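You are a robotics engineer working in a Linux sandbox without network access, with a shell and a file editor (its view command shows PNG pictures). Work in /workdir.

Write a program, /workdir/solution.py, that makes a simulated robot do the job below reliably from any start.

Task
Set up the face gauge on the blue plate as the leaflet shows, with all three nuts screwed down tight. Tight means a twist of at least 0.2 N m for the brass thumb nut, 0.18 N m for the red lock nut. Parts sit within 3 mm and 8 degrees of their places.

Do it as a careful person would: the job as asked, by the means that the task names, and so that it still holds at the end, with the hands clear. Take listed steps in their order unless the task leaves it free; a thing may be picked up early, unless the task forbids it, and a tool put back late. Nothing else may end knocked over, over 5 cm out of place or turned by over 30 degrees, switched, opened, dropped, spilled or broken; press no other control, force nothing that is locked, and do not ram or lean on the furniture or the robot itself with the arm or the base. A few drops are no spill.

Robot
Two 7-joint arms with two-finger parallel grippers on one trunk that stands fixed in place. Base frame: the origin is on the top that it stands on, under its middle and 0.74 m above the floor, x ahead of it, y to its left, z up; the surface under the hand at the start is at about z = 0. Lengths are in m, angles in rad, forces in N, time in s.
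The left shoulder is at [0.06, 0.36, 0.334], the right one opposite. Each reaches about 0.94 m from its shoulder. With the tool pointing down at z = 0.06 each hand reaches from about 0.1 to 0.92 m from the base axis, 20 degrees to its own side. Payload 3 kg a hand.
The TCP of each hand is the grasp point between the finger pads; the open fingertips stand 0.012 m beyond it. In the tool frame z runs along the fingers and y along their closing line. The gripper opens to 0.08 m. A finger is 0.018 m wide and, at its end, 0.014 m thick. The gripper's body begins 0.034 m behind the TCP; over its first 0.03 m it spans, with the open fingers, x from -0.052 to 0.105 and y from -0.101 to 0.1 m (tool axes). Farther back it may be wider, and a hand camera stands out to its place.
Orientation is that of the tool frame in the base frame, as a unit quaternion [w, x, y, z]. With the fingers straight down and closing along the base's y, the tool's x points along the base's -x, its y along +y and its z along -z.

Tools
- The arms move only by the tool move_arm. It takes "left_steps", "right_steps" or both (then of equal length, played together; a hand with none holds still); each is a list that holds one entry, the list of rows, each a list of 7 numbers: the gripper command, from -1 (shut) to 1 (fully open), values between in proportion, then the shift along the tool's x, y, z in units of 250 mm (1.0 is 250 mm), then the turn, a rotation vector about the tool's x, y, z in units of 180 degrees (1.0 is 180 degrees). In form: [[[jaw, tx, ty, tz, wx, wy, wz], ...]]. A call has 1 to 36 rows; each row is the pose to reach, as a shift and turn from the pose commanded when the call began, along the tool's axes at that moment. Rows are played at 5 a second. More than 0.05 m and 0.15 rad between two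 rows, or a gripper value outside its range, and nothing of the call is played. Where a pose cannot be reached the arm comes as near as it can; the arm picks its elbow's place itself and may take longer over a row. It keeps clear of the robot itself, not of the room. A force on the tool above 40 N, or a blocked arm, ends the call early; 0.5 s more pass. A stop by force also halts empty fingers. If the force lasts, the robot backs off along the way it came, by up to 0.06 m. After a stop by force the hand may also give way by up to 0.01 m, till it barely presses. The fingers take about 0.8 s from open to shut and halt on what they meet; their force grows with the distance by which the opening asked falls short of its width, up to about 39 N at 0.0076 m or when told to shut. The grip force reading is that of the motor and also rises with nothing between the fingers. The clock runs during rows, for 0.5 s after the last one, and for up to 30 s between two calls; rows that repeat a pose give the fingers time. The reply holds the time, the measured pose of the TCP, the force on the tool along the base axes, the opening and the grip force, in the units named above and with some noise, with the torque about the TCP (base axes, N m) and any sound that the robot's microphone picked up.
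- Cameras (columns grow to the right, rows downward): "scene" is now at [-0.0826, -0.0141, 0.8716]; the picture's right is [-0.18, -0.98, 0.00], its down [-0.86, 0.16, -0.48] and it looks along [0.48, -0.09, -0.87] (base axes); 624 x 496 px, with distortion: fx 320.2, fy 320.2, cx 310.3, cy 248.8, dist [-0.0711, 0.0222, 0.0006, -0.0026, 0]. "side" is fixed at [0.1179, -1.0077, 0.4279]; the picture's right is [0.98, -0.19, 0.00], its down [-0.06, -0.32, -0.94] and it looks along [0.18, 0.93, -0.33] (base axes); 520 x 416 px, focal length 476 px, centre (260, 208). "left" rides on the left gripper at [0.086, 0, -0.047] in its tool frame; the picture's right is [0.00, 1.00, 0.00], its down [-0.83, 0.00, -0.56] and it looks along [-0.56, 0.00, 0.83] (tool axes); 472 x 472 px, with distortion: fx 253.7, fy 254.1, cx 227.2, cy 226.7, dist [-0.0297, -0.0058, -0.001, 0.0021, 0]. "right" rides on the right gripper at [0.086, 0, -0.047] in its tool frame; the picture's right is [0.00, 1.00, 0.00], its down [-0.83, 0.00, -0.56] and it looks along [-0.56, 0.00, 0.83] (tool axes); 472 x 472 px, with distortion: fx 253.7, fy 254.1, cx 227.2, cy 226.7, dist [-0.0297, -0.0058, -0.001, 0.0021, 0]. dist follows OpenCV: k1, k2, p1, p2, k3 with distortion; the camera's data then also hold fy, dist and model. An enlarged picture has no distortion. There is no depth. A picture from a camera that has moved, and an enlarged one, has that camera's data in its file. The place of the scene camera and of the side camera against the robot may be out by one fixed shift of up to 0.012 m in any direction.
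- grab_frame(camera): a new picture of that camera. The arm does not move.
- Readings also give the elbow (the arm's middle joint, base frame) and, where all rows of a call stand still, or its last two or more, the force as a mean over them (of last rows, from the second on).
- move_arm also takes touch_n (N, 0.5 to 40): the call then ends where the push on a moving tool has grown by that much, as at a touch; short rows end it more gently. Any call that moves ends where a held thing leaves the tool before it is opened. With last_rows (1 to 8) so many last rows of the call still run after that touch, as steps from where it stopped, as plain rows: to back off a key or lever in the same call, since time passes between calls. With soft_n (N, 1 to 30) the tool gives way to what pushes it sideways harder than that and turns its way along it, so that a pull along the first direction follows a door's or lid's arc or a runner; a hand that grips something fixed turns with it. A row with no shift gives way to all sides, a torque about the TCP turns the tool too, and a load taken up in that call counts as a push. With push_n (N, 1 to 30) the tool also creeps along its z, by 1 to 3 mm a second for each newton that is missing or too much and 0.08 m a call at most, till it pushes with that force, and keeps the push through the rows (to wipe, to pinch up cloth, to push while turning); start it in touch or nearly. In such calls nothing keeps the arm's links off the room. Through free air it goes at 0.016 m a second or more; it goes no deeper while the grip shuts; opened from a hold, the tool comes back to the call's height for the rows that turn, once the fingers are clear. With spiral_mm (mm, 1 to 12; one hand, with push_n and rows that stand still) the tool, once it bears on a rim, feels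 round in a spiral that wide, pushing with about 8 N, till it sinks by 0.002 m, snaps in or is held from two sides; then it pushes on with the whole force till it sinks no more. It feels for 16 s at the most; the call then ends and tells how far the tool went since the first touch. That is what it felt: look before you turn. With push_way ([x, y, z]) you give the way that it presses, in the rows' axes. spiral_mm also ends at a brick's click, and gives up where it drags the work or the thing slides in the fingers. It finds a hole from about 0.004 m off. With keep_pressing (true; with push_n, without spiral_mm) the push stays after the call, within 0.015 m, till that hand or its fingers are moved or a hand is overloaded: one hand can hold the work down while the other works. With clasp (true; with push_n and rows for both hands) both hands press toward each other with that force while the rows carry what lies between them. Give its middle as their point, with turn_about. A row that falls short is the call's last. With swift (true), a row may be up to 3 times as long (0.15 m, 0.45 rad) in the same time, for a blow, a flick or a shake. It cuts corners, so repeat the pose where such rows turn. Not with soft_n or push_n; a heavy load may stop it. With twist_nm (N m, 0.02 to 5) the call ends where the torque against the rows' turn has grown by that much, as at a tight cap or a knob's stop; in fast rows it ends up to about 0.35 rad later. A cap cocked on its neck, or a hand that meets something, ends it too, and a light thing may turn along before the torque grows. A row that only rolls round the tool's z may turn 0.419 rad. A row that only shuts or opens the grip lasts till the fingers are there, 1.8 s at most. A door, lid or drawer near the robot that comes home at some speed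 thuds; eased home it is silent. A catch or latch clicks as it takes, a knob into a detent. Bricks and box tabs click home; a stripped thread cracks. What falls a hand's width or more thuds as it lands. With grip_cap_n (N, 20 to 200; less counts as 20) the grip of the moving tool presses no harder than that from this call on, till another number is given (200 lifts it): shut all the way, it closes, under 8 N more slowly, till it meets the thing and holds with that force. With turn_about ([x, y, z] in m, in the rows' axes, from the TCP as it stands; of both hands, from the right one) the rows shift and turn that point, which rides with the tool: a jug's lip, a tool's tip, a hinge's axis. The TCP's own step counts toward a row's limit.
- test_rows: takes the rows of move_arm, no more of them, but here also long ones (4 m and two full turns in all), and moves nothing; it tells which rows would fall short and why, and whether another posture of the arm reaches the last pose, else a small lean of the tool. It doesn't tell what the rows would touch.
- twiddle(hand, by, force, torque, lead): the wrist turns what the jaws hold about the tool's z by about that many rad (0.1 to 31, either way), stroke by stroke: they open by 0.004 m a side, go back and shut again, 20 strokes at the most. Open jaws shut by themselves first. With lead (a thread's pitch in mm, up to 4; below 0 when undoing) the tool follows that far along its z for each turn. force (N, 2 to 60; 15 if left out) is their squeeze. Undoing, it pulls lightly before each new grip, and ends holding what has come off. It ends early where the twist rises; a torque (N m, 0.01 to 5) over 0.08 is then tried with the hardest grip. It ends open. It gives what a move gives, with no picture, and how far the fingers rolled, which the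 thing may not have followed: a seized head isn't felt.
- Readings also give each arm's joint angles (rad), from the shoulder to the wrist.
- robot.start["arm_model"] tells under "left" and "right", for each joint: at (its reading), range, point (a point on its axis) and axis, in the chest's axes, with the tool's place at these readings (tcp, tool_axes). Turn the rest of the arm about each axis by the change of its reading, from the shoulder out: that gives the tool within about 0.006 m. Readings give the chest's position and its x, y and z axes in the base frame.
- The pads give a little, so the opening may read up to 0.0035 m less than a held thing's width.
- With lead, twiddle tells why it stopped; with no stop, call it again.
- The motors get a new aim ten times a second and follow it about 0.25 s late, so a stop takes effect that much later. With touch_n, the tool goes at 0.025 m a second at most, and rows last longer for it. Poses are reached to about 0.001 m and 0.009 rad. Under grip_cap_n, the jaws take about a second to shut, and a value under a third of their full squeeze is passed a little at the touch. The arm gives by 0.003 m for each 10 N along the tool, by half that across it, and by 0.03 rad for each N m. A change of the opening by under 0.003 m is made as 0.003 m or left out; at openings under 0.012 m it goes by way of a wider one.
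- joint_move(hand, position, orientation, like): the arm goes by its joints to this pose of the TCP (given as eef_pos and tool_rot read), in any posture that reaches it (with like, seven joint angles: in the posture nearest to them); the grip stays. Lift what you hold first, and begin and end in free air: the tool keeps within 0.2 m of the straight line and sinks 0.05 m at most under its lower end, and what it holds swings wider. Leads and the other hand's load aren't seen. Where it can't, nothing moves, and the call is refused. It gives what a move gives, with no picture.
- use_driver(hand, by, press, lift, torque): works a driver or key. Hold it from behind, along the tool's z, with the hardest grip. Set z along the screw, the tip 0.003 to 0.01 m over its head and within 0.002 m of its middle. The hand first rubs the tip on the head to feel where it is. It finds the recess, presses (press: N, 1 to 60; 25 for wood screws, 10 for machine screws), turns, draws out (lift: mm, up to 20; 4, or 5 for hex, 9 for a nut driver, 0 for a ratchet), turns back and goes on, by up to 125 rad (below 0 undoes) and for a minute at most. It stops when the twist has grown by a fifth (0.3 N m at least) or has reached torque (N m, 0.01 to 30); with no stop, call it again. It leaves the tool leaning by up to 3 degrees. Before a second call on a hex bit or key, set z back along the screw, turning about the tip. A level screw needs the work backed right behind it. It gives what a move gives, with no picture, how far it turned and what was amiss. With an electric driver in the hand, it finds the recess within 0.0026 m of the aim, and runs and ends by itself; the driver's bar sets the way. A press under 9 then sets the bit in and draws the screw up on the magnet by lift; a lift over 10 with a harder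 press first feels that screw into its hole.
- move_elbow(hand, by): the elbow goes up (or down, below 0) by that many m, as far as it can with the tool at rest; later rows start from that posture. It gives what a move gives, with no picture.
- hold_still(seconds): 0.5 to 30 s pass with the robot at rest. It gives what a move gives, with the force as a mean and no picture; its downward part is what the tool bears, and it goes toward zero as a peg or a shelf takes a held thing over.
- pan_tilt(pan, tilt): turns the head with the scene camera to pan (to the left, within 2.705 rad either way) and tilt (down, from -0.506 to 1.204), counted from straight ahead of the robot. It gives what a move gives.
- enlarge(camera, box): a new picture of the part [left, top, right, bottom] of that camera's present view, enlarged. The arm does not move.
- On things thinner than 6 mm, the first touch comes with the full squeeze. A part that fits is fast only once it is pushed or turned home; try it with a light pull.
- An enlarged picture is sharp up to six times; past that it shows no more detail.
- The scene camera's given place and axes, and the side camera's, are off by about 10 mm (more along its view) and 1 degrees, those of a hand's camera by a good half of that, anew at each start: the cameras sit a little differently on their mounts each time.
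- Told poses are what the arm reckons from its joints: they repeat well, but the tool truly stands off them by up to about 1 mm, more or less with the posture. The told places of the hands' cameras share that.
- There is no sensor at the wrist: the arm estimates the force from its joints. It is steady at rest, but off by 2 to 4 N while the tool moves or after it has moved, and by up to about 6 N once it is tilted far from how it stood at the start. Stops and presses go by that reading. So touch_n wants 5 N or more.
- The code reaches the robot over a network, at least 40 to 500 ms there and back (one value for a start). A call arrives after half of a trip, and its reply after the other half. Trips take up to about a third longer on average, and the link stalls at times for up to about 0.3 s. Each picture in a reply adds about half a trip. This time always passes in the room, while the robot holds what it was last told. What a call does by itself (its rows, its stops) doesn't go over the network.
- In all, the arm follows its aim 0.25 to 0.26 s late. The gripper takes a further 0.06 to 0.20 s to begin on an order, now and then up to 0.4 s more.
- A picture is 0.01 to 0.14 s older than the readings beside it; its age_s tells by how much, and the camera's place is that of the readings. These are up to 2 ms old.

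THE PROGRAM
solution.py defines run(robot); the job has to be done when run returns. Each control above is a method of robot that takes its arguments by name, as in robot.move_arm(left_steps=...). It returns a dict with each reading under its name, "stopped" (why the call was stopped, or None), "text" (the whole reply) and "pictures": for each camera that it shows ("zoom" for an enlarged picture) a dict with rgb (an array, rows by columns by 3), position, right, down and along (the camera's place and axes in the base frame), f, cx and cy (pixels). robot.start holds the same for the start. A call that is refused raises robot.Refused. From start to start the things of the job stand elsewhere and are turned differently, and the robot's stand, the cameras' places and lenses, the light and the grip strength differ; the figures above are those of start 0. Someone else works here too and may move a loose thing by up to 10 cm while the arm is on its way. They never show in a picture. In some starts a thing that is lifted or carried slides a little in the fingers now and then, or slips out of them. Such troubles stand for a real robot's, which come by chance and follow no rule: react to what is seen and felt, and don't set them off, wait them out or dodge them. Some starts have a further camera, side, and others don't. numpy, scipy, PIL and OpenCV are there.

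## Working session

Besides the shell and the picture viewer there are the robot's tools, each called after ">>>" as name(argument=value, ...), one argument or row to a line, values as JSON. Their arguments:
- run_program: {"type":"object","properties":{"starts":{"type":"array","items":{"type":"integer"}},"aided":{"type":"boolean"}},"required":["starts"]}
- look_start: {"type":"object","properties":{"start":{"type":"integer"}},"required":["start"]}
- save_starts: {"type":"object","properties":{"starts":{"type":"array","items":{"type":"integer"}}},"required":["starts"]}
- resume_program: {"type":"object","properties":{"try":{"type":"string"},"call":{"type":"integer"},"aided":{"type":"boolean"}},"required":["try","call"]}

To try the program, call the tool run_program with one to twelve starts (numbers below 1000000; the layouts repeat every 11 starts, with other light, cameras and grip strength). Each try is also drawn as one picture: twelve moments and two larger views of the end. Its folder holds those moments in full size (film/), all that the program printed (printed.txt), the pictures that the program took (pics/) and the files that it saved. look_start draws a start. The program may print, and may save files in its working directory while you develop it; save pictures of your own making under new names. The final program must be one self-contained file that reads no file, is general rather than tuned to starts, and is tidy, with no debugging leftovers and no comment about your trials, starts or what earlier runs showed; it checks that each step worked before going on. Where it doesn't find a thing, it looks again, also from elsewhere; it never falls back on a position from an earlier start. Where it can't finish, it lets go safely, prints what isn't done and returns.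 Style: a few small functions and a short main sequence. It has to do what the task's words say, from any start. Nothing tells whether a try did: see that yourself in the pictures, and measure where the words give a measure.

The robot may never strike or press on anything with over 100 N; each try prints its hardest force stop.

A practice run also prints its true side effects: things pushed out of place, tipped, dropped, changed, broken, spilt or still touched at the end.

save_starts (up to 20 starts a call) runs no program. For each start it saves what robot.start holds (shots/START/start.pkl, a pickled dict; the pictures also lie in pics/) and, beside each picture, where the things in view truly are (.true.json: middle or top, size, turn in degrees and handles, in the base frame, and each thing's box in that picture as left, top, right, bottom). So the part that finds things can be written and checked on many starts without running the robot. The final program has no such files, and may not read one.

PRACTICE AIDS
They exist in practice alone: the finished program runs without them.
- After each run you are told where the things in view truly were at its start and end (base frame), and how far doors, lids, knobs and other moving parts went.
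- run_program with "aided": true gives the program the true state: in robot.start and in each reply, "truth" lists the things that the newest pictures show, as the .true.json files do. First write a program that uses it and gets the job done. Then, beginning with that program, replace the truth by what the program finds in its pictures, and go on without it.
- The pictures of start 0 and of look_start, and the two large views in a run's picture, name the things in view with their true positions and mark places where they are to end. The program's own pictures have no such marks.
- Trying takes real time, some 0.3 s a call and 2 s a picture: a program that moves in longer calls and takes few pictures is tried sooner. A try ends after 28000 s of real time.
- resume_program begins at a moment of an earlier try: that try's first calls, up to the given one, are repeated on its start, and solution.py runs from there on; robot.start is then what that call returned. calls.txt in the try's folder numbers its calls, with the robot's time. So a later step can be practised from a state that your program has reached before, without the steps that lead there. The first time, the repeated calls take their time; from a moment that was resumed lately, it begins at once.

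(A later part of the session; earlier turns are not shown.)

```bash
cd /workdir && cat src/40_arms* src/50_world*
```

```text
# ---------------------------------------------------------------- kinematics

# The right arm in modified Denavit-Hartenberg form (a, d, sign of the twist); the left is its mirror image.
LINKS = ((0, 0.333, 0), (0, 0, -1), (0, 0.316, 1), (0.0825, 0, 1), (-0.0825, 0.384, -1), (0, 0, 1), (0.088, 0, 1))
JOINT_SIGN = np.array([1, 1, 1, -1, 1, -1, 1])
JOINT_ZERO = np.array([0, 0, 0, 0, 0, math.pi, math.pi / 4])
FLANGE_TO_TOOL = shift(z=0.207) @ turn(135 * DEG * Z)
# Balls that cover the links: link, centre in its frame, radius.
BALLS = np.array([
    (0, 0, 0, -.19, .06), (0, 0, 0, -.13, .06), (0, 0, -.03, -.07, .06), (0, 0, -.06, 0, .06),
    (1, 0, 0, .06, .06), (1, 0, 0, 0, .06), (1, 0, -.07, .03, .06), (1, 0, -.13, 0, .06), (1, 0, -.19, 0, .06),
    (2, 0, 0, -.06, .06), (2, .04, .02, -.03, .06), (2, .0825, .055, 0, .058),
    (3, 0, 0, .055, .058), (3, 0, 0, 0, .058), (3, -.04, .04, .02, .058), (3, -.0825, .1, 0, .058),
    (4, 0, 0, -.22, .058), (4, 0, .05, -.18, .045), (4, 0, .08, -.13, .035), (4, 0, .085, -.07, .035),
    (4, 0, .075, 0, .055), (5, 0, 0, 0, .052), (5, .045, 0, 0, .05), (5, .088, .035, 0, .047),
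    (5, .088, -.01, 0, .05), (6, 0, 0, .07, .048)])
BALL_LINK, BALL_RADIUS = BALLS[:, 0].astype(int), BALLS[:, 4]
# Balls that cover a hand, for keeping the two arms apart: centre in the tool frame, radius.
HAND_BALLS = np.array([(0, y, z, r) for y in (-.07, -.025, .025, .07) for z, r in ((-.06, .036), (-.105, .042))]
                      + [(.09, 0, -.056, .022), (.055, 0, -.08, .02), (-.04, 0, -.06, .028), (0, 0, -.008, .022)])


def link_frames(joints):
    """Frames of the seven links and the tool, on the foot of a right arm, for rows of joint readings."""
    angles = np.atleast_2d(joints) * JOINT_SIGN + JOINT_ZERO
    frames, T = [], np.eye(4)
    for theta, (a, d, twist) in zip(angles.T, LINKS):
        spin = np.tile(np.eye(4), (len(theta), 1, 1))
        spin[:, :3, :3] = spins(theta)
        T = T @ (shift(x=a) @ turn(twist * math.pi / 2 * X) @ shift(z=d)) @ spin
        frames.append(T)
    return np.stack(frames + [T @ FLANGE_TO_TOOL], 1)


def spins(angles):
    c, s, zero = np.cos(angles), np.sin(angles), np.zeros_like(angles)
    return np.stack([c, -s, zero, s, c, zero, zero, zero, zero + 1], -1).reshape(-1, 3, 3)


def solve_joints(T):
    """Joint readings (rows) that put the tool of a right arm at T, over the range of the last joint."""
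    quarter = turn(math.pi / 2 * X)[:3, :3]
    flange, q7 = T @ inverse(FLANGE_TO_TOOL), np.linspace(-2.8, 2.8, 113)
    R6 = flange[:3, :3] @ spins(-q7) @ quarter.T
    v = np.einsum("nji,nj->ni", R6, 0.333 * Z - flange[:3, 3] + 0.088 * R6[:, :, 0])
    upper, fore = math.hypot(0.316, 0.0825), math.hypot(0.384, 0.0825)
    with np.errstate(invalid="ignore"):
        q4 = np.arccos((upper ** 2 + fore ** 2 - (v * v).sum(1)) / (2 * upper * fore))
        q4 += math.atan2(0.316, 0.0825) + math.atan2(0.384, 0.0825) - 2 * math.pi
        side = np.sign(0.0825 - 0.0825 * np.cos(q4) - 0.316 * np.sin(q4))
        span = np.arccos((0.0825 * np.sin(q4) - 0.316 * np.cos(q4) - 0.384) / np.hypot(v[:, 0], v[:, 1]))
    rows = []
    for bend in (1, -1):
        q6 = (np.arctan2(v[:, 0], v[:, 1]) + bend * span) % (2 * math.pi)
        q5 = np.arctan2(side * v[:, 2], side * (v[:, 0] * np.cos(q6) - v[:, 1] * np.sin(q6)))
        R3 = R6 @ spins(-q6) @ quarter.T @ spins(-q5) @ quarter @ spins(-q4) @ quarter.T
        for lean in (1, -1):
            rows.append(np.c_[np.arctan2(lean * R3[:, 1, 2], lean * R3[:, 0, 2]), lean * np.arccos(R3[:, 2, 2].clip(-1, 1)),
                              np.arctan2(lean * R3[:, 2, 1], -lean * R3[:, 2, 0]), q4, q5, q6, q7])
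    rows = np.vstack(rows)
    return (rows[np.isfinite(rows).all(1)] - JOINT_ZERO) * JOINT_SIGN


def box_distance(points, boxes):
    """The least distance from any of the points to each box; zero or less inside."""
    if not len(points):
        return np.ones(len(boxes))
    points, boxes = points.astype(np.float32).T[:, None], boxes.astype(np.float32).T[..., None]
    beyond = np.maximum(boxes[:, 0] - points, points - boxes[:, 1])
    outside = np.square(np.maximum(beyond, 0)).sum(0)
    return (np.sqrt(outside) + np.minimum(beyond.max(0), 0)).min(1)


def box_corners(boxes):
    return np.array([list(itertools.product(*box.T)) for box in boxes])


# ---------------------------------------------------------------- the arms

DOWN = turn(math.pi * Y)
LENS_AXIS = unit(np.array([-0.562, 0, 0.827]))
LENS = pose((0.0857, 0, -0.0473), np.c_[Y, np.cross(LENS_AXIS, Y), LENS_AXIS])
WIDE_OPEN, SHUT = 0.08, 0.0
# Where an idle arm waits: out to its side, or up high when the other has work before its foot.
PARKED, RAISED = np.array([(-1.15, -0.35, 0, 2.2, 0, 1.29, -0.4), (0.2, -0.6, 0, 1.55, 0, 1.6, 0)])


class Arm:
    """One arm with its hand and camera: what it can reach, and its plain moves."""

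    def __init__(self, robot, name):
        self.robot, self.name = robot, name
        model = robot.start["arm_model"][name]
        self.side = 1 if name == "left" else -1
        self.mirror = np.diag([1, -self.side, 1, 1])
        self.foot = shift(*np.add(robot.start["chest position"], model["point"][0]) - 0.333 * Z)
        self.limits = np.array(model["range"])
        self.mount, self.load, self.span, self.jaws = np.eye(4), None, 0.0, WIDE_OPEN
        self.read(robot.start)

    def read(self, reply):
        w, *xyz = reply[f"{self.name}_tool_rot"]
        self.tool = pose(reply[f"{self.name}_eef_pos"], Rotation.from_quat([*xyz, w]).as_matrix())
        self.joints = np.array(reply[f"{self.name}_joint angles"])
        self.width = reply[f"{self.name}_width"]
        self.force = np.array(reply[f"{self.name}_contact_force"])
        self.reply = reply
        if self.load and not self.span - 4.2 * MM < self.width < self.span + 2.5 * MM:
            thing, self.load = self.load, None
            raise Lost(thing, self.tool[:3, 3], f"the {thing.kind.name} is not in the fingers")
        return reply

    def frames(self, joints):
        return self.foot @ self.mirror @ link_frames(joints) @ self.mirror

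    def balls(self, joints):
        """Centres of the balls that cover the links and the hand, for rows of joint readings."""
        frames = self.frames(joints)
        local = np.c_[np.vstack([BALLS[:, 1:4] @ self.mirror[:3, :3], HAND_BALLS[:, :3]]), np.ones(len(ALL_RADII))]
        return np.einsum("nbij,bj->nbi", frames[:, ALL_LINKS, :3], local)

    def is_at(self, joints):
        return np.abs(self.joints - joints).max() < 0.3

    def aside(self, point):
        """The posture in which this arm leaves the most room for the other to work at a point."""
        x, y, _ = point - self.foot[:3, 3]
        return RAISED if math.hypot(x, y) < 0.3 and -self.side * y < 0.8 * x else PARKED

    def slack(self, joints):
        """How far each joint is from the ends of its range."""
        return np.minimum(joints - self.limits[:, 0], self.limits[:, 1] - joints)

    def postures(self, T):
        joints = solve_joints(self.mirror @ inverse(self.foot) @ T @ self.mirror)
        return joints[self.slack(joints).min(1) > 0.02]

    def strain(self, joints):
        """How awkward postures are: near the ends of the joints, or with the elbow and forearm rolled."""
        cramped = np.square(np.maximum(0.35 - self.slack(joints), 0)).sum(-1)
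        return 20 * cramped + np.square(joints) @ [0.05, 0, 0.3, 0, 0.3, 0, 0]

    def follow(self, joints, T):
        """The posture at T that the arm comes to from a posture close by, or None."""
        options = self.postures(T)
        steps = np.linalg.norm(options - joints, axis=1)
        return options[steps.argmin()] if len(options) and steps.min() < 0.9 else None

    def rows(self, targets, jaws=None, pace=0.03, hold=1):
        """Rows of move_arm that take the tool through the targets in straight lines."""
        grip = float(np.clip((self.jaws if jaws is None else jaws) / 0.04 - 1, -1, 1))
        rows, last = [], np.zeros(6)
        for T in targets:
            goal = change(np.eye(4), inverse(self.tool) @ T)
            count = max(1, math.ceil(max(np.linalg.norm((goal - last)[:3]) / pace, np.linalg.norm((goal - last)[3:]) / 0.12)))
            rows += [last + (goal - last) * (i + 1) / count for i in range(count)]
            last = goal
        return [[grip, *(row[:3] / 0.25).tolist(), *(row[3:] / math.pi).tolist()] for row in rows + [last] * hold]

    def play(self, rows, **options):
        return self.read(self.robot.move_arm(**{f"{self.name}_steps": [rows]}, **options))

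    def move(self, *targets, pace=0.03, hold=1, **options):
        """Moves in straight lines; tells whether the arm got through unstopped."""
        return not self.play(self.rows(targets, pace=pace, hold=hold), **options)["stopped"]

    def can_move(self, *targets):
        return "every row" in self.robot.test_rows(**{f"{self.name}_steps": [self.rows(targets, hold=0)]})["text"]

    def slide(self, step, **options):
        """Shifts the tool without any turn, which the joints follow more finely."""
        return self.move(pose(step) @ self.tool, **options)

    def settle(self, T, point=(0, 0, 0)):
        """Shifts the tool till a point of its frame is where the pose T would have it."""
        for _ in range(4):
            miss = apply(T, point) - apply(self.tool, point)
            if np.linalg.norm(miss) < 0.35 * MM:
                return
            self.slide(0.8 * miss)

    def set_jaws(self, opening, **options):
        self.jaws = opening
        self.play(self.rows([self.tool]), **options)

    def jump(self, joints):
        """Goes by the joints to a posture; tells whether the robot took the order and got there."""
        T = self.frames(joints)[0, -1]
        *xyz, w = Rotation.from_matrix(T[:3, :3]).as_quat().tolist()
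        try:
            self.read(self.robot.joint_move(hand=self.name, position=T[:3, 3].tolist(), orientation=[w, *xyz],
                                            like=joints.tolist()))
        except self.robot.Refused as refusal:
            log(self.name, "refused", str(refusal)[:30], self.joints.round(2), joints.round(2))  # DEBUG
            return False
        if gap(self.tool, T)[0] > 0.003 or self.reply["stopped"] or np.abs(self.joints - joints).max() > 0.15: log(self.name, "jump short", self.reply["stopped"], (change(T, self.tool) / [MM, MM, MM, DEG, DEG, DEG]).round(1), joints.round(2), self.joints.round(2), brief(self.reply))  # DEBUG
        return gap(self.tool, T)[0] < 0.01

    def look(self, points, border=0.01):
        """An enlarged picture of these points by the hand's camera."""
        self.read(self.robot.hold_still(seconds=0.5))
        lens = {**self.robot.start["pictures"][self.name], **camera_data(self.tool @ LENS)}
        box = frame_box(View(self.name, lens, self.mount), points, border)
        picture = self.robot.enlarge(camera=self.name, box=box)["pictures"]["zoom"]
        # The camera's axes are told with more digits than the tool's, so the tool's turn is taken from them.
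        self.tool[:3, :3] = View(self.name, picture, self.mount).told[:3, :3] @ LENS[:3, :3].T
        view = View(self.name, {**picture, **camera_data(self.tool @ LENS)}, self.mount)
        view.tool, view.covers = self.tool.copy(), [(fingers(round(self.width, 4)), self.tool.copy())]
        record(view)  # DEBUG
        return view


ALL_LINKS = np.r_[BALL_LINK, np.full(len(HAND_BALLS), 7)]
ALL_RADII = np.r_[BALL_RADIUS, HAND_BALLS[:, 3]]


@functools.lru_cache(maxsize=64)
def hand_corners(opening):
    return box_corners(hand_boxes(opening + 4 * MM)).reshape(-1, 3)


@functools.lru_cache(maxsize=64)
def fingers(opening):
    """The two fingers as a shape that hides things from the hand's camera."""
    grown = hand_boxes(opening)[:6] + np.array([[-0.5, 0, -0.5], [0.5, 0, 0.5]]) * MM
    return Shape(list(box_corners(grown)), step=0.02, spacing=0.02)


def camera_data(T):
    return dict(position=T[:3, 3], right=T[:3, 0], down=T[:3, 1], along=T[:3, 2])


def frame_box(view, points, border):
    """The box of a whole picture that shows these points with a border round them."""
    points = np.reshape(points, (-1, 3))
    pixels = view.project(points)
    low, high = pixels.min(0), pixels.max(0)
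    share = np.clip(((high - low + 2 * border * view.scale(points.mean(0))) / view.size).max(), 1 / 6, 1)
    corner = np.clip((low + high - share * view.size) / 2, 0, (1 - share) * view.size)
    return [int(edge) for edge in np.r_[corner, corner + share * view.size]]


# ---------------------------------------------------------------- keeping clear

class Obstacles:
    """The table, clouds of points on all that stands on it and on what the robot guards, and the balls of the other arm."""

    def __init__(self, solids, other=None):
        self.points, self.other = np.vstack([apply(T, shape.cloud) for shape, T in solids]), other
        guarded = np.vstack([apply(T, GUARDED[shape].cloud) for shape, T in solids if shape in GUARDED])
        self.clouds = [(cKDTree(self.points), 0.0), (cKDTree(guarded), GUARD)]

    def box_gaps(self, T, boxes, hand=True):
        """How near each of some boxes in the frame T comes to the table, to a thing and, for a hand, to the guard."""
        gaps = T[2, 3] + np.minimum(boxes[:, 0] * T[2, :3], boxes[:, 1] * T[2, :3]).sum(1)
        gaps[:2] += hand * 1.5 * MM
        middle, half = (boxes.max((0, 1)) + boxes.min((0, 1))) / 2, np.ptp(boxes, axis=(0, 1)) / 2
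        for tree, guard in self.clouds[:1 + hand]:
            near = tree.query_ball_point(apply(T, middle), np.linalg.norm(half) + guard + 0.015, return_sorted=False)
            near = apply(inverse(T), tree.data[near])
            gaps = np.minimum(gaps, box_distance(near[(np.abs(near - middle) < half + guard + 0.03).all(1)], boxes) - guard)
        return gaps

    def hand_gaps(self, arm, T):
        """The gaps round each part of an arm's hand at T, and round its load."""
        gaps = self.box_gaps(T, hand_boxes(max(arm.width, arm.jaws)))
        return np.r_[gaps, self.box_gaps(T @ arm.load.in_hand, arm.load.shape.boxes, hand=False)] if arm.load else gaps

    def arm_gaps(self, arm, joints, hands=True):
        """How near the arm comes to things, to the guard, to itself and to the other arm, for rows of postures."""
        balls, outer = arm.balls(joints), (ALL_LINKS >= 2) & (ALL_LINKS < 7)
        gaps = [(np.minimum(tree.query(balls[:, outer], distance_upper_bound=0.16)[0] - guard, balls[:, outer, 2]) - ALL_RADII[outer]).min(1)
                for tree, guard in self.clouds]
        gaps.append(ball_gaps(balls, ALL_LINKS >= 5, balls, ALL_LINKS < 2))
        if self.other is not None:
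            gaps.append(ball_gaps(balls, ALL_LINKS < 7 + hands, self.other[None], ALL_LINKS == 7))
            gaps.append(ball_gaps(balls, ALL_LINKS <= 7, self.other[None], ALL_LINKS < 7))
        return np.transpose(gaps)

    def path_clear(self, arm, start, end):
        """Whether arm, hand and load keep clear on the straight way between two postures."""
        span = np.abs(end - start).max()
        shares = np.linspace(0, 1, int(span / 0.06) + 3)[:, None]
        joints = start + shares * (end - start)
        tools = arm.frames(joints)[:, -1]
        line = tools[0, :3, 3] + shares * (tools[-1, :3, 3] - tools[0, :3, 3])
        if np.linalg.norm(tools[:, :3, 3] - line, axis=1).max() > 0.18 or tools[:, 2, 3].min() < line[:, 2].min() - 0.04:
            return False

        def needed(at_start, margin):
            """Close to its two ends the way may be narrow, and at first as narrow as it is."""
            leaving = np.minimum(at_start - MM, 2 * MM) + 0.08 * span * shares
            return np.minimum(leaving, np.minimum(margin, 2 * MM + 0.08 * span * (1 - shares)))

        gaps = self.arm_gaps(arm, joints)
        if (gaps < needed(gaps[0], 0.015)).any():
            return False
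        least = needed(self.hand_gaps(arm, tools[0]), 0.025)
        return all((self.hand_gaps(arm, tools[i]) > least[i]).all() for i in np.argsort(np.abs(shares[:, 0] - 0.5)))

    def posture(self, arm, *poses, hands=True, near=None):
        """Cost and first posture of the easiest clear way through tool poses that follow each other closely."""
        options = arm.postures(poses[-1])
        if not len(options):
            return None
        gaps = self.arm_gaps(arm, options, hands).min(1)
        costs = arm.strain(options) + 400 * np.square(np.maximum(0.06 - gaps, 0))
        if near is not None:
            costs += 0.1 * np.square(options - near).sum(1)
        for i in [i for i in np.argsort(costs) if gaps[i] > 0.005][:32:4]:
            joints = options[i]
            for T in poses[-2::-1]:
                joints = arm.follow(joints, T)
                if joints is None or self.arm_gaps(arm, joints, hands).min() < 0.005:
                    break
            else:
                return costs[i], joints
        return None


def ball_gaps(balls, chosen, others, others_chosen):
    """For rows of balls, the least gap beyond the guard's between those chosen from two sets."""
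    spans = np.linalg.norm(balls[:, chosen, None] - others[:, None, others_chosen], axis=-1)
    return (spans - ALL_RADII[chosen, None] - ALL_RADII[others_chosen]).min((1, 2)) - GUARD


def waypoints(arm, obstacles, goal):
    """Postures that may help on the way to a goal: above its two ends and between them, and out in the open."""
    between = [arm.joints + share * (goal - arm.joints) for share in (0, 0.35, 0.65, 1)]
    wishes = [(shift(z=lift) @ arm.frames(joints)[0, -1], joints) for joints in between for lift in (0.05, 0.12, 0.22)]
    wishes += [(shift(x, arm.side * y, 0.36) @ turn(-arm.side * yaw * Z) @ DOWN, None)
               for x, y, yaw in itertools.product((0.3, 0.42), (0.1, 0.4), (0, 100 * DEG))]
    return [found[1] for found in (obstacles.posture(arm, T, near=near) for T, near in wishes) if found]


def detours(arm, obstacles, goal):
    """Clear postures scattered round the two ends of a way and its middle."""
    centres = arm.joints + np.repeat((0, 0, 0.5, 1), 50)[:, None] * (goal - arm.joints)
    joints = RANDOM.permutation(centres + RANDOM.normal(size=centres.shape) * RANDOM.uniform(0.05, 0.5, (len(centres), 1)))
    joints = joints[(arm.slack(joints).min(1) > 0.1) & (obstacles.arm_gaps(arm, joints).min(1) > 0.015)]
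    clear = (posture for posture in joints if obstacles.hand_gaps(arm, arm.frames(posture)[0, -1]).min() > 0.02)
    return list(itertools.islice(clear, 24))


def shortest_chain(arm, obstacles, nodes, refused):
    """The shortest clear chain of postures from the first of the nodes to the last, or None."""
    steps = np.array(nodes) - np.array(nodes)[:, None]
    lengths, passed = np.linalg.norm(steps, axis=-1) + 0.5, set()
    for posture in refused:
        lengths[0, unit(steps[0]) @ unit(posture - nodes[0]) > 0.9] = np.inf
    for _ in range(250):
        total, before = dijkstra(lengths, indices=0, return_predecessors=True)
        if not np.isfinite(total[-1]):
            break
        chain = [len(nodes) - 1]
        while chain[0]:
            chain.insert(0, before[chain[0]])
        for leg in zip(chain, chain[1:]):
            if leg not in passed and not obstacles.path_clear(arm, nodes[leg[0]], nodes[leg[1]]):
                lengths[leg] = np.inf
                break
            passed.add(leg)
        else:
            return [nodes[i] for i in chain[1:]]
    return None


def route(arm, obstacles, goal, refused):
    """A clear chain of postures to the goal that does not set out toward one that the robot has refused; or None."""
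    if min(obstacles.arm_gaps(arm, goal).min(), obstacles.hand_gaps(arm, arm.frames(goal)[0, -1]).min()) < 2 * MM:
        return None
    chain = shortest_chain(arm, obstacles, [arm.joints, goal], refused)
    helps = [] if chain else waypoints(arm, obstacles, goal)
    for attempt in range(3):
        if not chain:
            more = detours(arm, obstacles, goal) if attempt else []
            chain = shortest_chain(arm, obstacles, [arm.joints, *helps, *more, goal], refused)
    return chain


def travel(arm, obstacles, goal):
    """Takes the arm through free air to a posture; tells whether it got there."""
    refused = []
    for _ in range(10):
        chain = route(arm, obstacles, goal, refused)
        if chain is None:
            log(arm.name, "no route", arm.joints, goal)  # DEBUG
            return False
        for joints in chain:
            if not arm.jump(joints):
                refused.append(joints)
                break
            refused = []
        else:
            return True
    return False
```

```bash
cd /workdir && cat src/55_grips* src/60_bench*
```

```text
# ---------------------------------------------------------------- grips

Grip = collections.namedtuple("Grip", "tool width cost")
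# Where a kind may be pinched, in mm: a frame whose y is the closing line, the width there, the x and z ranges
# of the faces that the pads meet, and the x and z values at which the pads may be set on them.
ACROSS, FLATWISE = np.eye(4), turn(math.pi / 2 * X)
PINCHES = {
    "button": [(ACROSS, 12.06, (0, 0), (0, 11.2), [0], [-5, 6, 8, 10]), (ACROSS, 7.9, (0, 0), (-10.7, 0), [0], [-9.5, -5.5])],
    "pilot": [(ACROSS, 24.46, (0, 0), (0, 31.4), [0], [1, 8, 16, 22, 28])],
    "ring": [(ACROSS, 52.1, (0, 0), (0.7, 14.5), [0], [6.5, 9])],
    "sleeve": [(ACROSS, 18.04, (0, 0), (0, 27.4), [0], [3, 10, 16, 19, 23])],
    "brass nut": [(ACROSS, 26.2, (0, 0), (4.7, 14.2), [0], [6, 9, 10, 12])],
    "red nut": [(ACROSS, 25.2, (0, 0), (4.7, 14.2), [0], [6, 9, 10, 12])],
    "clamp": [(ACROSS, 21.7, (-28.8, 14.3), (0, 11), [-20, -8, 4, 12], [5, 6, 9]),
              (shift(z=5.5 * MM) @ FLATWISE, 11, (-28.8, 14.3), (-10.8, 10.8), [-22, 6], [0]),
              (shift(x=1.05 * MM) @ turn(math.pi / 2 * Z), 59.7, (-5.9, 5.9), (0, 4.3), [0], [6])],
    "column": [(ACROSS, 19.6, (-9.8, 9.8), (0, 58.2), [0], [10, 29, 48, 52])],
    "dial": [(pose(DIAL_HEAD) @ turn(math.pi / 2 * Z), 15.75, (-14, 14), (-14, 14), [-6, 0, 6], [0, 6]),
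             (ACROSS, 23.4, (-67, 13.9), (0, 13.9), [-35, -22, -10], [4, 7])]}


@functools.cache
def grips(kind):
    """The ways to hold a kind, as tool poses in its frame, with a cost that is low for a firm hold."""
    found = []
    for frame, width, xs, zs, at_x, at_z in PINCHES[kind.name]:
        face = apply(frame, block(np.linspace(*xs, 1 + 20 * (xs[0] < xs[1])), [0], np.linspace(*zs, 41)))
        depths = (7.5, 2) if kind.name in ("pilot", "sleeve", "dial") else (7.5,)
        flips = (0, math.pi) if kind.order == 1 else (0,)
        for x, z, pitch, flip, aside, depth in itertools.product(at_x, at_z, range(-165, 181, 15), flips, (0, -4, 4), depths):
            G = frame @ shift(x * MM, 0, z * MM) @ turn(pitch * DEG * Y) @ DOWN @ turn(flip * Z) @ shift(aside * MM, 0, -depth * MM)
            held = apply(inverse(G), face)
            held = held[(np.abs(held[:, 0]) < 8.5 * MM) & (np.abs(held[:, 2] - 2.5 * MM) < 9 * MM)]
            spread = math.sqrt(held.var(0).sum()) if len(held) else 0
            if spread > 0.9 * MM and box_distance(apply(inverse(G), kind.shape.cloud), hand_boxes((width + 7) * MM)[2:]).min() > 3 * MM:
                if box_distance(apply(inverse(G), kind.shape.cloud), hand_boxes((width + 0.6) * MM)[:2]).min() > 0:
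                    lever = np.linalg.norm(apply(G, held.mean(0)) - kind.shape.middle)
                    found.append(Grip(G, width * MM, 4 * MM / spread + (held[:, 0].mean() / (4 * MM)) ** 2 + (lever / 0.03) ** 2))
    return sorted(found, key=lambda grip: grip.cost)


def symmetries(kind):
    return np.array([turn(2 * math.pi * i / kind.order * Z) for i in range(kind.order)])


Hold = collections.namedtuple("Hold", "cost arm grip tool joints play station", defaults=[None] * 4)
LOOK_BACK, LIFT, TWIDDLE_PLAY = 0.08, 0.07, 12 * MM


def way_up(thing, covers):
    """The shifts that lift a thing: straight up, or slanting if something hangs over it."""
    ways = [np.vstack([0 * Z, 0.02 * Z + np.outer(np.linspace(0, LIFT - 0.01, 5), unit(Z + slant))])
            for slant in (0 * Z, *circle(400, 0, sides=8), *circle(900, 0, sides=8))]
    return max(ways, key=lambda way: min(0.012, *(clearance(thing.shape, pose(step) @ thing.pose, covers) for step in way[2:])))


class Station:
    """A place where a part is to be taken or left, in any of some poses, and the holds that work there."""

    def __init__(self, bench, thing, poses, depth=0.0, taking=False, turning=False, costs=0.0):
        self.thing, self.poses, self.taking, self.turning, self.costs = thing, np.array(poses), taking, turning, costs
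        self.covers, self.spot = bench.solids(thing), apply(poses[0], thing.shape.middle)
        self.rise = way_up(thing, self.covers) if taking else np.outer(np.linspace(0, depth + LIFT, 6), Z)
        self.obstacles = {arm: bench.room(arm, self.spot, thing) for arm in bench.arms}
        self.barred, self.reaches, self.fits = bench.barred, {}, {}

    def way(self, T, empty):
        """Tool poses on the way to or from T, the farthest first: along the fingers when empty, else upward."""
        if empty:
            return [T @ shift(z=-back) for back in (LOOK_BACK, 0.05, 0.03, 0.015, 0)]
        return [pose(step) @ T for step in self.rise[::-1]]

    def tilts(self, grip):
        """For each pose, the cost of the tool's lean; infinite where the hand would be in the table."""
        tools = self.poses @ grip.tool
        lowest = (tools[:, 2, :3] @ hand_corners(grip.width).T).min(1) + tools[:, 2, 3]
        leans, off_axis = np.arccos(np.clip(-tools[:, 2, 2], -1, 1)), np.square(grip.tool[:2, 3] / (2.5 * MM)).sum()
        costs = self.costs + np.square(leans / 0.5) + self.turning * off_axis
        return np.where((lowest > 0.6 * MM) & (leans < (0.1 if self.turning else 1.6)), costs, np.inf)

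    def squeeze(self, T, width):
        """The cost of the narrow gaps round a hand at T and on its way, and how much wider the jaws may open."""
        key = (T.tobytes(), width)
        if key not in self.fits:
            options = [(self.narrowness(T, width, TWIDDLE_PLAY if self.turning else 8 * MM), 8 * MM)]
            if options[0][0] > 1 and not self.turning:
                options.append((self.narrowness(T, width, 4.5 * MM) + 1, 4.5 * MM))
            self.fits[key] = min(options)
        return self.fits[key]

    def narrowness(self, T, width, play):
        boxes = hand_boxes(width + play)
        boxes[0, 0, 1], boxes[1, 1, 1] = width / 2, -width / 2
        wanted, least = (np.where(np.arange(len(boxes)) < 2, *pair) * MM for pair in ((3, 9), (0.8, 2)))
        poses = self.way(T, self.taking)[::-1] + (self.way(T, not self.taking)[:-1] if T[2, 2] > -0.99 or self.rise[-1, :2].any() else [])
        poses += [T @ turn(a * DEG * Z) for a in range(15, 360, 15) if self.turning]
        gaps, obstacles = wanted, next(iter(self.obstacles.values()))
        for place in poses:
            gaps = np.minimum(gaps, obstacles.box_gaps(place, boxes))
            if (gaps < least).any():
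                return np.inf
        shortfall = np.square(1 - gaps / wanted)
        return 4 * shortfall[:2].max() + 6 * shortfall[2:].max()

    def reach(self, arm, T):
        """Cost and first posture of an arm's way to T, or None; poses that are much the same share one answer."""
        key = (arm, tuple((T[:3, 3] / 0.015).round()), tuple((T[:3, :3] / 0.05).round().ravel()))
        if key not in self.reaches:
            way = self.way(T, self.taking)
            found = self.obstacles[arm].posture(arm, way[0], way[2], T)
            if found:
                cost, joints = found
                cost += 0.04 * np.square(joints - arm.joints).sum() + self.turning * joints[6] ** 2
                cost += 1.5 * sum(arm is hold.arm and gap(T, hold.tool)[0] < 0.05 for hold in self.barred)
                if T[2, 2] > -0.99:
                    cost += 5 * (not self.obstacles[arm].posture(arm, self.way(T, not self.taking)[0], T, near=joints))
                if self.taking:
                    points = apply(self.thing.pose, self.thing.shape.cloud[::5])
                    cost += 4 * (1 - unhidden(points, (way[0] @ LENS)[:3, 3], self.covers).mean())
                found = cost, joints
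            self.reaches[key] = found
        return self.reaches[key]

    def hold(self, arm, grip, limit=np.inf):
        """The best hold with this arm and grip, or None if none costs less than the limit."""
        best, tilts = None, self.tilts(grip)
        for i in np.argsort(tilts):
            if tilts[i] >= limit:
                break
            T = self.poses[i] @ grip.tool
            if any(arm is hold.arm and np.less(gap(T, hold.tool), (0.01, 0.35)).all() for hold in self.barred):
                continue
            narrow, play = self.squeeze(T, grip.width)
            found = self.reach(arm, T) if tilts[i] + narrow < limit else None
            if found and tilts[i] + narrow + found[0] < limit:
                limit = tilts[i] + narrow + found[0]
                best = Hold(limit, arm, grip, T, found[1], play, self)
        return best


# ---------------------------------------------------------------- choosing holds

# A search ends once no grip that is left could be better than the best so far by more than this.
GOOD_ENOUGH, TOO_COSTLY = 3.0, 40.0


def ranked(kind, *stations):
    """The grips that the table allows at all these stations, each with the least that it can cost, the best first."""
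    options = [(grip.cost + sum(station.tilts(grip).min() for station in stations), grip) for grip in grips(kind)]
    return sorted((option for option in options if option[0] < TOO_COSTLY), key=lambda option: option[0])


def one_handed(arms, kind, *stations, limit=TOO_COSTLY):
    """Cost and first hold of the best grip that works at each of the stations in turn, or None."""
    best = None
    for least, grip in ranked(kind, *stations):
        if least + GOOD_ENOUGH > limit:
            break
        for arm in arms:
            cost, holds = least, []
            for station in stations:
                cost -= station.tilts(grip).min()
                holds.append(station.hold(arm, grip, limit - cost))
                if holds[-1] is None:
                    break
                cost += holds[-1].cost
            else:
                limit, best = cost, (cost, holds[0])
    return best


@functools.lru_cache(maxsize=64)
def hand_frame(width):
    """Points on the edges of a hand that closes on that width, and its boxes drawn out along its way back."""
    boxes = hand_boxes(width + 5 * MM)
    boxes[0, 0, 1], boxes[1, 1, 1] = width / 2, -width / 2
    points = [along(a, b, 4 * MM if i < 6 else 0.01) for i, corners in enumerate(box_corners(boxes))
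              for a, b in itertools.combinations(corners, 2) if (a != b).sum() == 1]
    corners = box_corners(boxes).reshape(-1, 3)
    boxes[:, 0, 2] -= LOOK_BACK
    return np.vstack([corners] + points), boxes


def crowding(first, second):
    """The cost of how close two hands come that hold the same part, on their ways in and out."""
    shortfall = 0.0
    for one, other in ((first, second), (second, first)):
        points, boxes = apply(inverse(other.tool) @ one.tool, hand_frame(one.width)[0]), hand_frame(other.width)[1]
        if box_distance(points[:16], boxes[:2]).min() < 0.9 * MM:
            return np.inf
        gaps = box_distance(points, boxes)
        if gaps[:6].min() < 0.9 * MM or gaps[6:].min() < 4 * MM:
            return np.inf
        shortfall = max(shortfall, 1 - gaps[:6].min() / (3 * MM), 1 - gaps[6:].min() / (15 * MM))
    return 5 * shortfall ** 2


def takeovers(kind, grip):
    """A grip as it may be set on the part from each of its like sides."""
    return [grip._replace(tool=S @ grip.tool) for S in symmetries(kind)[::max(1, kind.order // 4)]]


def two_handed(bench, kind, gives, holds_for, target, limit=TOO_COSTLY):
    """Cost, first hold and second grip of the best way to the target with a hand-over, or None.

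    gives are ranked grips for the first hand; holds_for gives the holds that one of them allows."""
    takes, best = ranked(kind, target), None
    first, second = functools.cache(lambda i: holds_for(gives[i][1])), functools.cache(lambda arm, j: target.hold(arm, takes[j][1]))
    sums = np.add.outer([least for least, _ in gives], [least for least, _ in takes])
    for i, j in zip(*np.unravel_index(np.argsort(sums, None)[:30000], sums.shape)):
        if sums[i, j] + 2 * GOOD_ENOUGH > limit:
            break
        give = gives[i][1]
        options = [(crowding(give, take), take) for take in takeovers(kind, takes[j][1]) if give.tool[:3, 2] @ take.tool[:3, 2] < 0.3]
        crowded, take = min(options, key=lambda option: option[0], default=(np.inf, None))
        for hold in first(i) if sums[i, j] + crowded + GOOD_ENOUGH < limit else ():
            leave = second(bench.other(hold.arm), j)
            if leave and give.cost + hold.cost + crowded + take.cost + leave.cost < limit:
                limit = give.cost + hold.cost + crowded + take.cost + leave.cost
                best = limit, hold, take
    return best


def meetings(bench, giver, give, take):
    """Where two hands can meet over the bench: (cost, the part's pose, the giver's posture), the best first."""
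    taker, found = bench.other(giver), []
    room = Obstacles(bench.solids())
    across = swing(give.tool[:3, 2] - take.tool[:3, 2], -giver.side * Y)
    for roll, yaw, slope in itertools.product(range(0, 360, 30), (0, -35, 35), (0, -35, 35)):
        R = turn(yaw * DEG * Z) @ turn(slope * DEG * X) @ turn(roll * DEG * Y) @ across
        if max((R @ grip.tool)[2, 2] for grip in (give, take)) > 0.3:
            continue
        for place in ((0.3, 0, 0.22), (0.38, 0, 0.32)):
            T = pose(place) @ R @ pose(-give.tool[:3, 3])
            ways = [(arm, [T @ grip.tool @ shift(z=-LOOK_BACK), T @ grip.tool]) for arm, grip in ((giver, give), (taker, take))]
            postures = [room.posture(arm, *way[::-1] if arm is giver else way) for arm, way in ways]
            if all(postures) and min(room.box_gaps(tool, hand_boxes(0.04)).min() for _, way in ways for tool in way) > 0.025:
                found.append((postures[0][0] + postures[1][0] + 10 * place[2], T, postures[0][1]))
    return sorted(found, key=lambda meeting: meeting[0])


# ---------------------------------------------------------------- the bench

class Thing:
    """One thing on the bench or in a hand."""

    def __init__(self, kind, T):
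        self.kind, self.shape, self.pose = kind, kind.shape, T
        self.in_hand, self.seated, self.examined, self.misses = None, False, False, 0

    def middle(self):
        return apply(self.pose, self.shape.middle)

    def corners(self):
        return apply(self.pose, self.shape.corners)


# Until the bench has been seen, all the room that its things could take is kept clear.
UNSEEN_PARTS = Shape([block((150, 560), (-230, 560), (100, 110)), block((150, 560), (-560, -230), (100, 110))], step=0.05, spacing=0.02)
UNSEEN_LEAFLET = Shape([np.vstack([block((490, 800), (-480, 480), (0,)), block((600, 800), (-480, 480), (262,))])], step=0.05, spacing=0.02)


class Bench:
    """What is known of the bench, and the two arms that work at it."""

    def __init__(self, robot):
        self.robot, self.arms = robot, [Arm(robot, name) for name in ("left", "right")]
        self.fixtures = {MAST: [np.eye(4)], FOOT: [arm.foot for arm in self.arms], UNSEEN_PARTS: [np.eye(4)], UNSEEN_LEAFLET: [np.eye(4)]}
        self.things, self.plate, self.head_mount = [], None, np.eye(4)
        self.ghosts, self.barred, self.lost_near = [], [], None

    def other(self, arm):
        return self.arms[arm is self.arms[0]]

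    def holder(self):
        return next((arm for arm in self.arms if arm.load), None)

    def solids(self, *without):
        """Everything that stands on the table, as (shape, pose) pairs."""
        return ([(shape, T) for shape, places in self.fixtures.items() for T in places]
                + [(thing.shape, thing.pose) for thing in self.things if thing.in_hand is None and thing not in without])

    def loose(self, kind=None):
        return [thing for thing in self.things if not thing.seated and thing.in_hand is None and kind in (None, thing.kind)]

    def missing(self, kind):
        return COUNTS.get(kind.name, 1) - sum(thing.kind is kind for thing in self.things)

    def obstacles(self, arm):
        other = self.other(arm)
        return Obstacles(self.solids(), other.balls(other.joints)[0])

    def room(self, arm, point, *without):
        """The obstacles for an arm that works at a point while the other keeps aside."""
        other = self.other(arm)
        return Obstacles(self.solids(*without), other.balls(other.aside(point))[0])

    def go(self, arm, joints):
        if not travel(arm, self.obstacles(arm), joints):
            raise Trouble(f"the {arm.name} arm found no way")

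    def park(self, arm):
        if not arm.is_at(PARKED) and not arm.is_at(RAISED):
            self.go(arm, PARKED)

    def bring(self, arm, joints, point):
        """Takes one arm to a posture for work at a point, with the other out of its way; tells whether it got there."""
        other = self.other(arm)
        self.park(other)
        if not other.is_at(other.aside(point)) and self.obstacles(arm).arm_gaps(arm, joints)[0, 3:].min() < 0.06:
            if not travel(other, self.obstacles(other), other.aside(point)):
                self.park(arm)
                self.go(other, other.aside(point))
        return travel(arm, self.obstacles(arm), joints)


def bench_picture(bench):
    """The whole bench as the head sees it past the parked arms, put together from six enlarged pictures."""
    robot, zoom = bench.robot, 4
    for arm in bench.arms:
        bench.park(arm)
    plain = robot.grab_frame(camera="scene")["pictures"]["scene"]
    view = View("scene", plain, bench.head_mount)
    corners = view.project(BENCH * [1, 1.04, 1] - 0.02 * X)
    low, high = np.maximum(corners.min(0), 0), np.minimum(corners.max(0), view.size)
    tile = np.ceil(1.12 * ((high - low) / [3, 2] / view.size).max() * view.size)
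    size, centre = (zoom * (high - low)).astype(int), zoom * (view.centre - low)
    total = np.zeros((size[1], size[0], 4), np.float32)
    for share in itertools.product((0, 0.5, 1), (0, 1)):
        corner = np.floor(low + np.maximum(high - low - tile, 0) * share)
        piece = robot.enlarge(camera="scene", box=[int(edge) for edge in np.r_[corner, corner + tile]])["pictures"]["zoom"]
        rgb, gain = np.asarray(piece["rgb"]), zoom * view.f / piece["f"]
        fade = np.outer(*(np.minimum(np.arange(count), np.arange(count)[::-1]) + 0.1 for count in rgb.shape[:2]))[..., None]
        warp = np.c_[gain * np.eye(2), centre - gain * np.array([piece["cx"], piece["cy"]])]
        total += cv2.warpAffine(np.dstack([rgb * fade, fade]).astype(np.float32), warp, size)
    rgb = (total[..., :3] / (total[..., 3:] + 1e-6)).round().astype(np.uint8)
    view = View("scene", {**plain, "rgb": rgb, "f": zoom * view.f, "cx": centre[0], "cy": centre[1]}, bench.head_mount)
    record(view)  # DEBUG
    return view


def vantages(bench, arms, target, distance, yaws, tilts):
    """(cost, arm, posture) for the clear places from which a hand's camera looks at a point, the best first."""
    ring = target + np.vstack([circle(30, 0, sides=8), circle(70, 0, sides=12)])
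    solids, found = bench.solids(), []
    for arm in arms:
        room = bench.room(arm, target)
        for yaw, tilt in itertools.product(yaws, tilts):
            R = turn(-arm.side * yaw * Z) @ DOWN @ turn(tilt * Y)
            T = pose(target - apply(R @ LENS, distance * Z)) @ R
            posture = room.posture(arm, T, near=arm.joints) if room.box_gaps(T, hand_boxes(WIDE_OPEN)).min() > 0.015 else None
            if posture:
                found.append((posture[0] + 10 * (1 - unhidden(ring, (T @ LENS)[:3, 3], solids).mean()), arm, posture[1]))
    return sorted(found, key=lambda option: option[0])


def take_vantage(bench, arms, target, distance, yaws=np.arange(8) * math.pi / 4, tilts=(0, 0.45, -0.25)):
    """Takes one of these arms to a vantage; gives that arm, or None."""
    options = vantages(bench, arms, target, distance, yaws, tilts)[:3]
    return next((arm for _, arm, joints in options if bench.bring(arm, joints, target)), None)


def calibrate(bench, plate):
    """Finds the true mounts of the hands' cameras and the plate's pose, from three sides of the plate with each hand."""
    sightings = []
    for arm, (yaws, tilts) in itertools.product(bench.arms, (((0, 0.3, -0.3), [0]), ((0.2, 0.6, -0.2), [0.55]), ((2.8, 2.5, 2.2), [0, 0.2]))):
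        if take_vantage(bench, [arm], apply(plate, PLATE.middle * [1, 1, 0]), 0.26, yaws, tilts):
            view = arm.look(apply(plate, PLATE.corners), border=0.012 if sightings else 0.035)
            score, seen = sight_plate(view, plate) if sightings else (0, None)
            seen = seen if score > 0.45 else find_plate(view)
            if seen is not None:
                sightings.append((view, seen))
                plate = shift(*seen[:2, 3], PLATE_TOP) @ turn(heading(seen) * Z)
    if any(sum(view.camera == arm.name for view, _ in sightings) < 2 for arm in bench.arms):
        raise Trouble("the hands' cameras could not be set up on the plate")
    bench.plate, mounts = solve_mounts(sightings, plate)
    for arm in bench.arms:
        arm.mount = mounts[arm.name]


def collect(bench, finder, passes):
    """Adds the things that are missing and show in the finder's picture, the surest first."""
    for least, kinds in itertools.product(passes, LOOKALIKES):
        column = KINDS["column"]
        for rack in bench.loose(KINDS["rack"]) if column in kinds and bench.missing(column) else ():
            T = finder.fitted(COLUMN, rack.pose @ IN_RACK, RESTING)
            if support([finder.view], COLUMN, T, finder.known) > 0.4:
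                bench.things.append(Thing(column, T))
                finder.account_for(COLUMN, T)
        wanted = {kind: bench.missing(kind) for kind in kinds if bench.missing(kind)}
        bench.things += [Thing(kind, T) for kind, T in finder.find(wanted, least)]


def survey(bench, view, passes):
    """Forgets the loose things that a picture should show and does not, then looks in it for all that is missing."""
    balls = [ball for arm in bench.arms if arm.name != view.camera for ball in zip(arm.balls(arm.joints)[0], ALL_RADII)]
    eye, loose = view.pose[:3, 3], sorted(bench.loose(), key=lambda thing: -thing.shape.radius)
    shown = [thing for thing in loose if view.inside(view.project(thing.corners()), 10).all()
             and unhidden(thing.corners(), eye, bench.solids(thing) + view.covers).mean() > 0.6]
    finder = Finder(view, bench.solids(*shown), balls + [(ghost, 6 * MM) for ghost in bench.ghosts if view.camera == "scene"])
    for thing in shown:
        score, T = finder.best(thing.kind, thing.pose)
        log("check", thing.kind.name, score, gap(T, thing.pose)[0])  # DEBUG
        if score > 0.45:
            thing.pose = T if gap(T, thing.pose)[0] > 2 * MM else thing.pose
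            finder.account_for(thing.shape, T)
        else:
            bench.things.remove(thing)
    collect(bench, finder, passes)


def search(bench, kinds, near):
    """Looks over the bench with the hands' cameras, from near a point outward, till nothing of these kinds is missing."""
    points = [np.array([x, y, 0.02]) for x in (0.12, 0.3, 0.48) for y in (-0.4, -0.2, 0, 0.2, 0.4) if x > 0.2 or abs(y) < 0.3]
    points += [np.array([0, y, 0.02]) for y in (-0.15, 0.15)]
    for point in sorted(points, key=lambda point: np.linalg.norm(point - near)):
        if not any(bench.missing(kind) for kind in kinds):
            return
        arm = take_vantage(bench, bench.arms, point, 0.27)
        if arm:
            survey(bench, arm.look(point, border=0.13), [0.52])


def get_bearings(bench):
    """Finds the plate, sets up the cameras on it, and finds everything else."""
    for arm in bench.arms:
        arm.move(shift(z=max(0, 0.42 - arm.tool[2, 3])) @ arm.tool, pace=0.04)
    bench.robot.pan_tilt(pan=0.0, tilt=1.15)
    for _ in range(3):
        view = bench_picture(bench)
        seen = find_plate(view)
        if seen is not None:
            break
    else:
        raise Trouble("the blue plate was not found")
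    calibrate(bench, shift(*seen[:2, 3], PLATE_TOP) @ turn(heading(seen) * Z))
    view.pose = bench.plate @ inverse(seen) @ view.pose
    bench.head_mount = inverse(view.told) @ view.pose
    bench.fixtures[PLATE] = bench.fixtures[LABEL] = [bench.plate]
    del bench.fixtures[UNSEEN_PARTS]
    leaflet = find_leaflet(view)
    if leaflet is not None:
        del bench.fixtures[UNSEEN_LEAFLET]
        bench.fixtures[LEAFLET] = [leaflet]
    survey(bench, view, (0.6, 0.38))
    search(bench, KINDS.values(), 0.1 * X)
```

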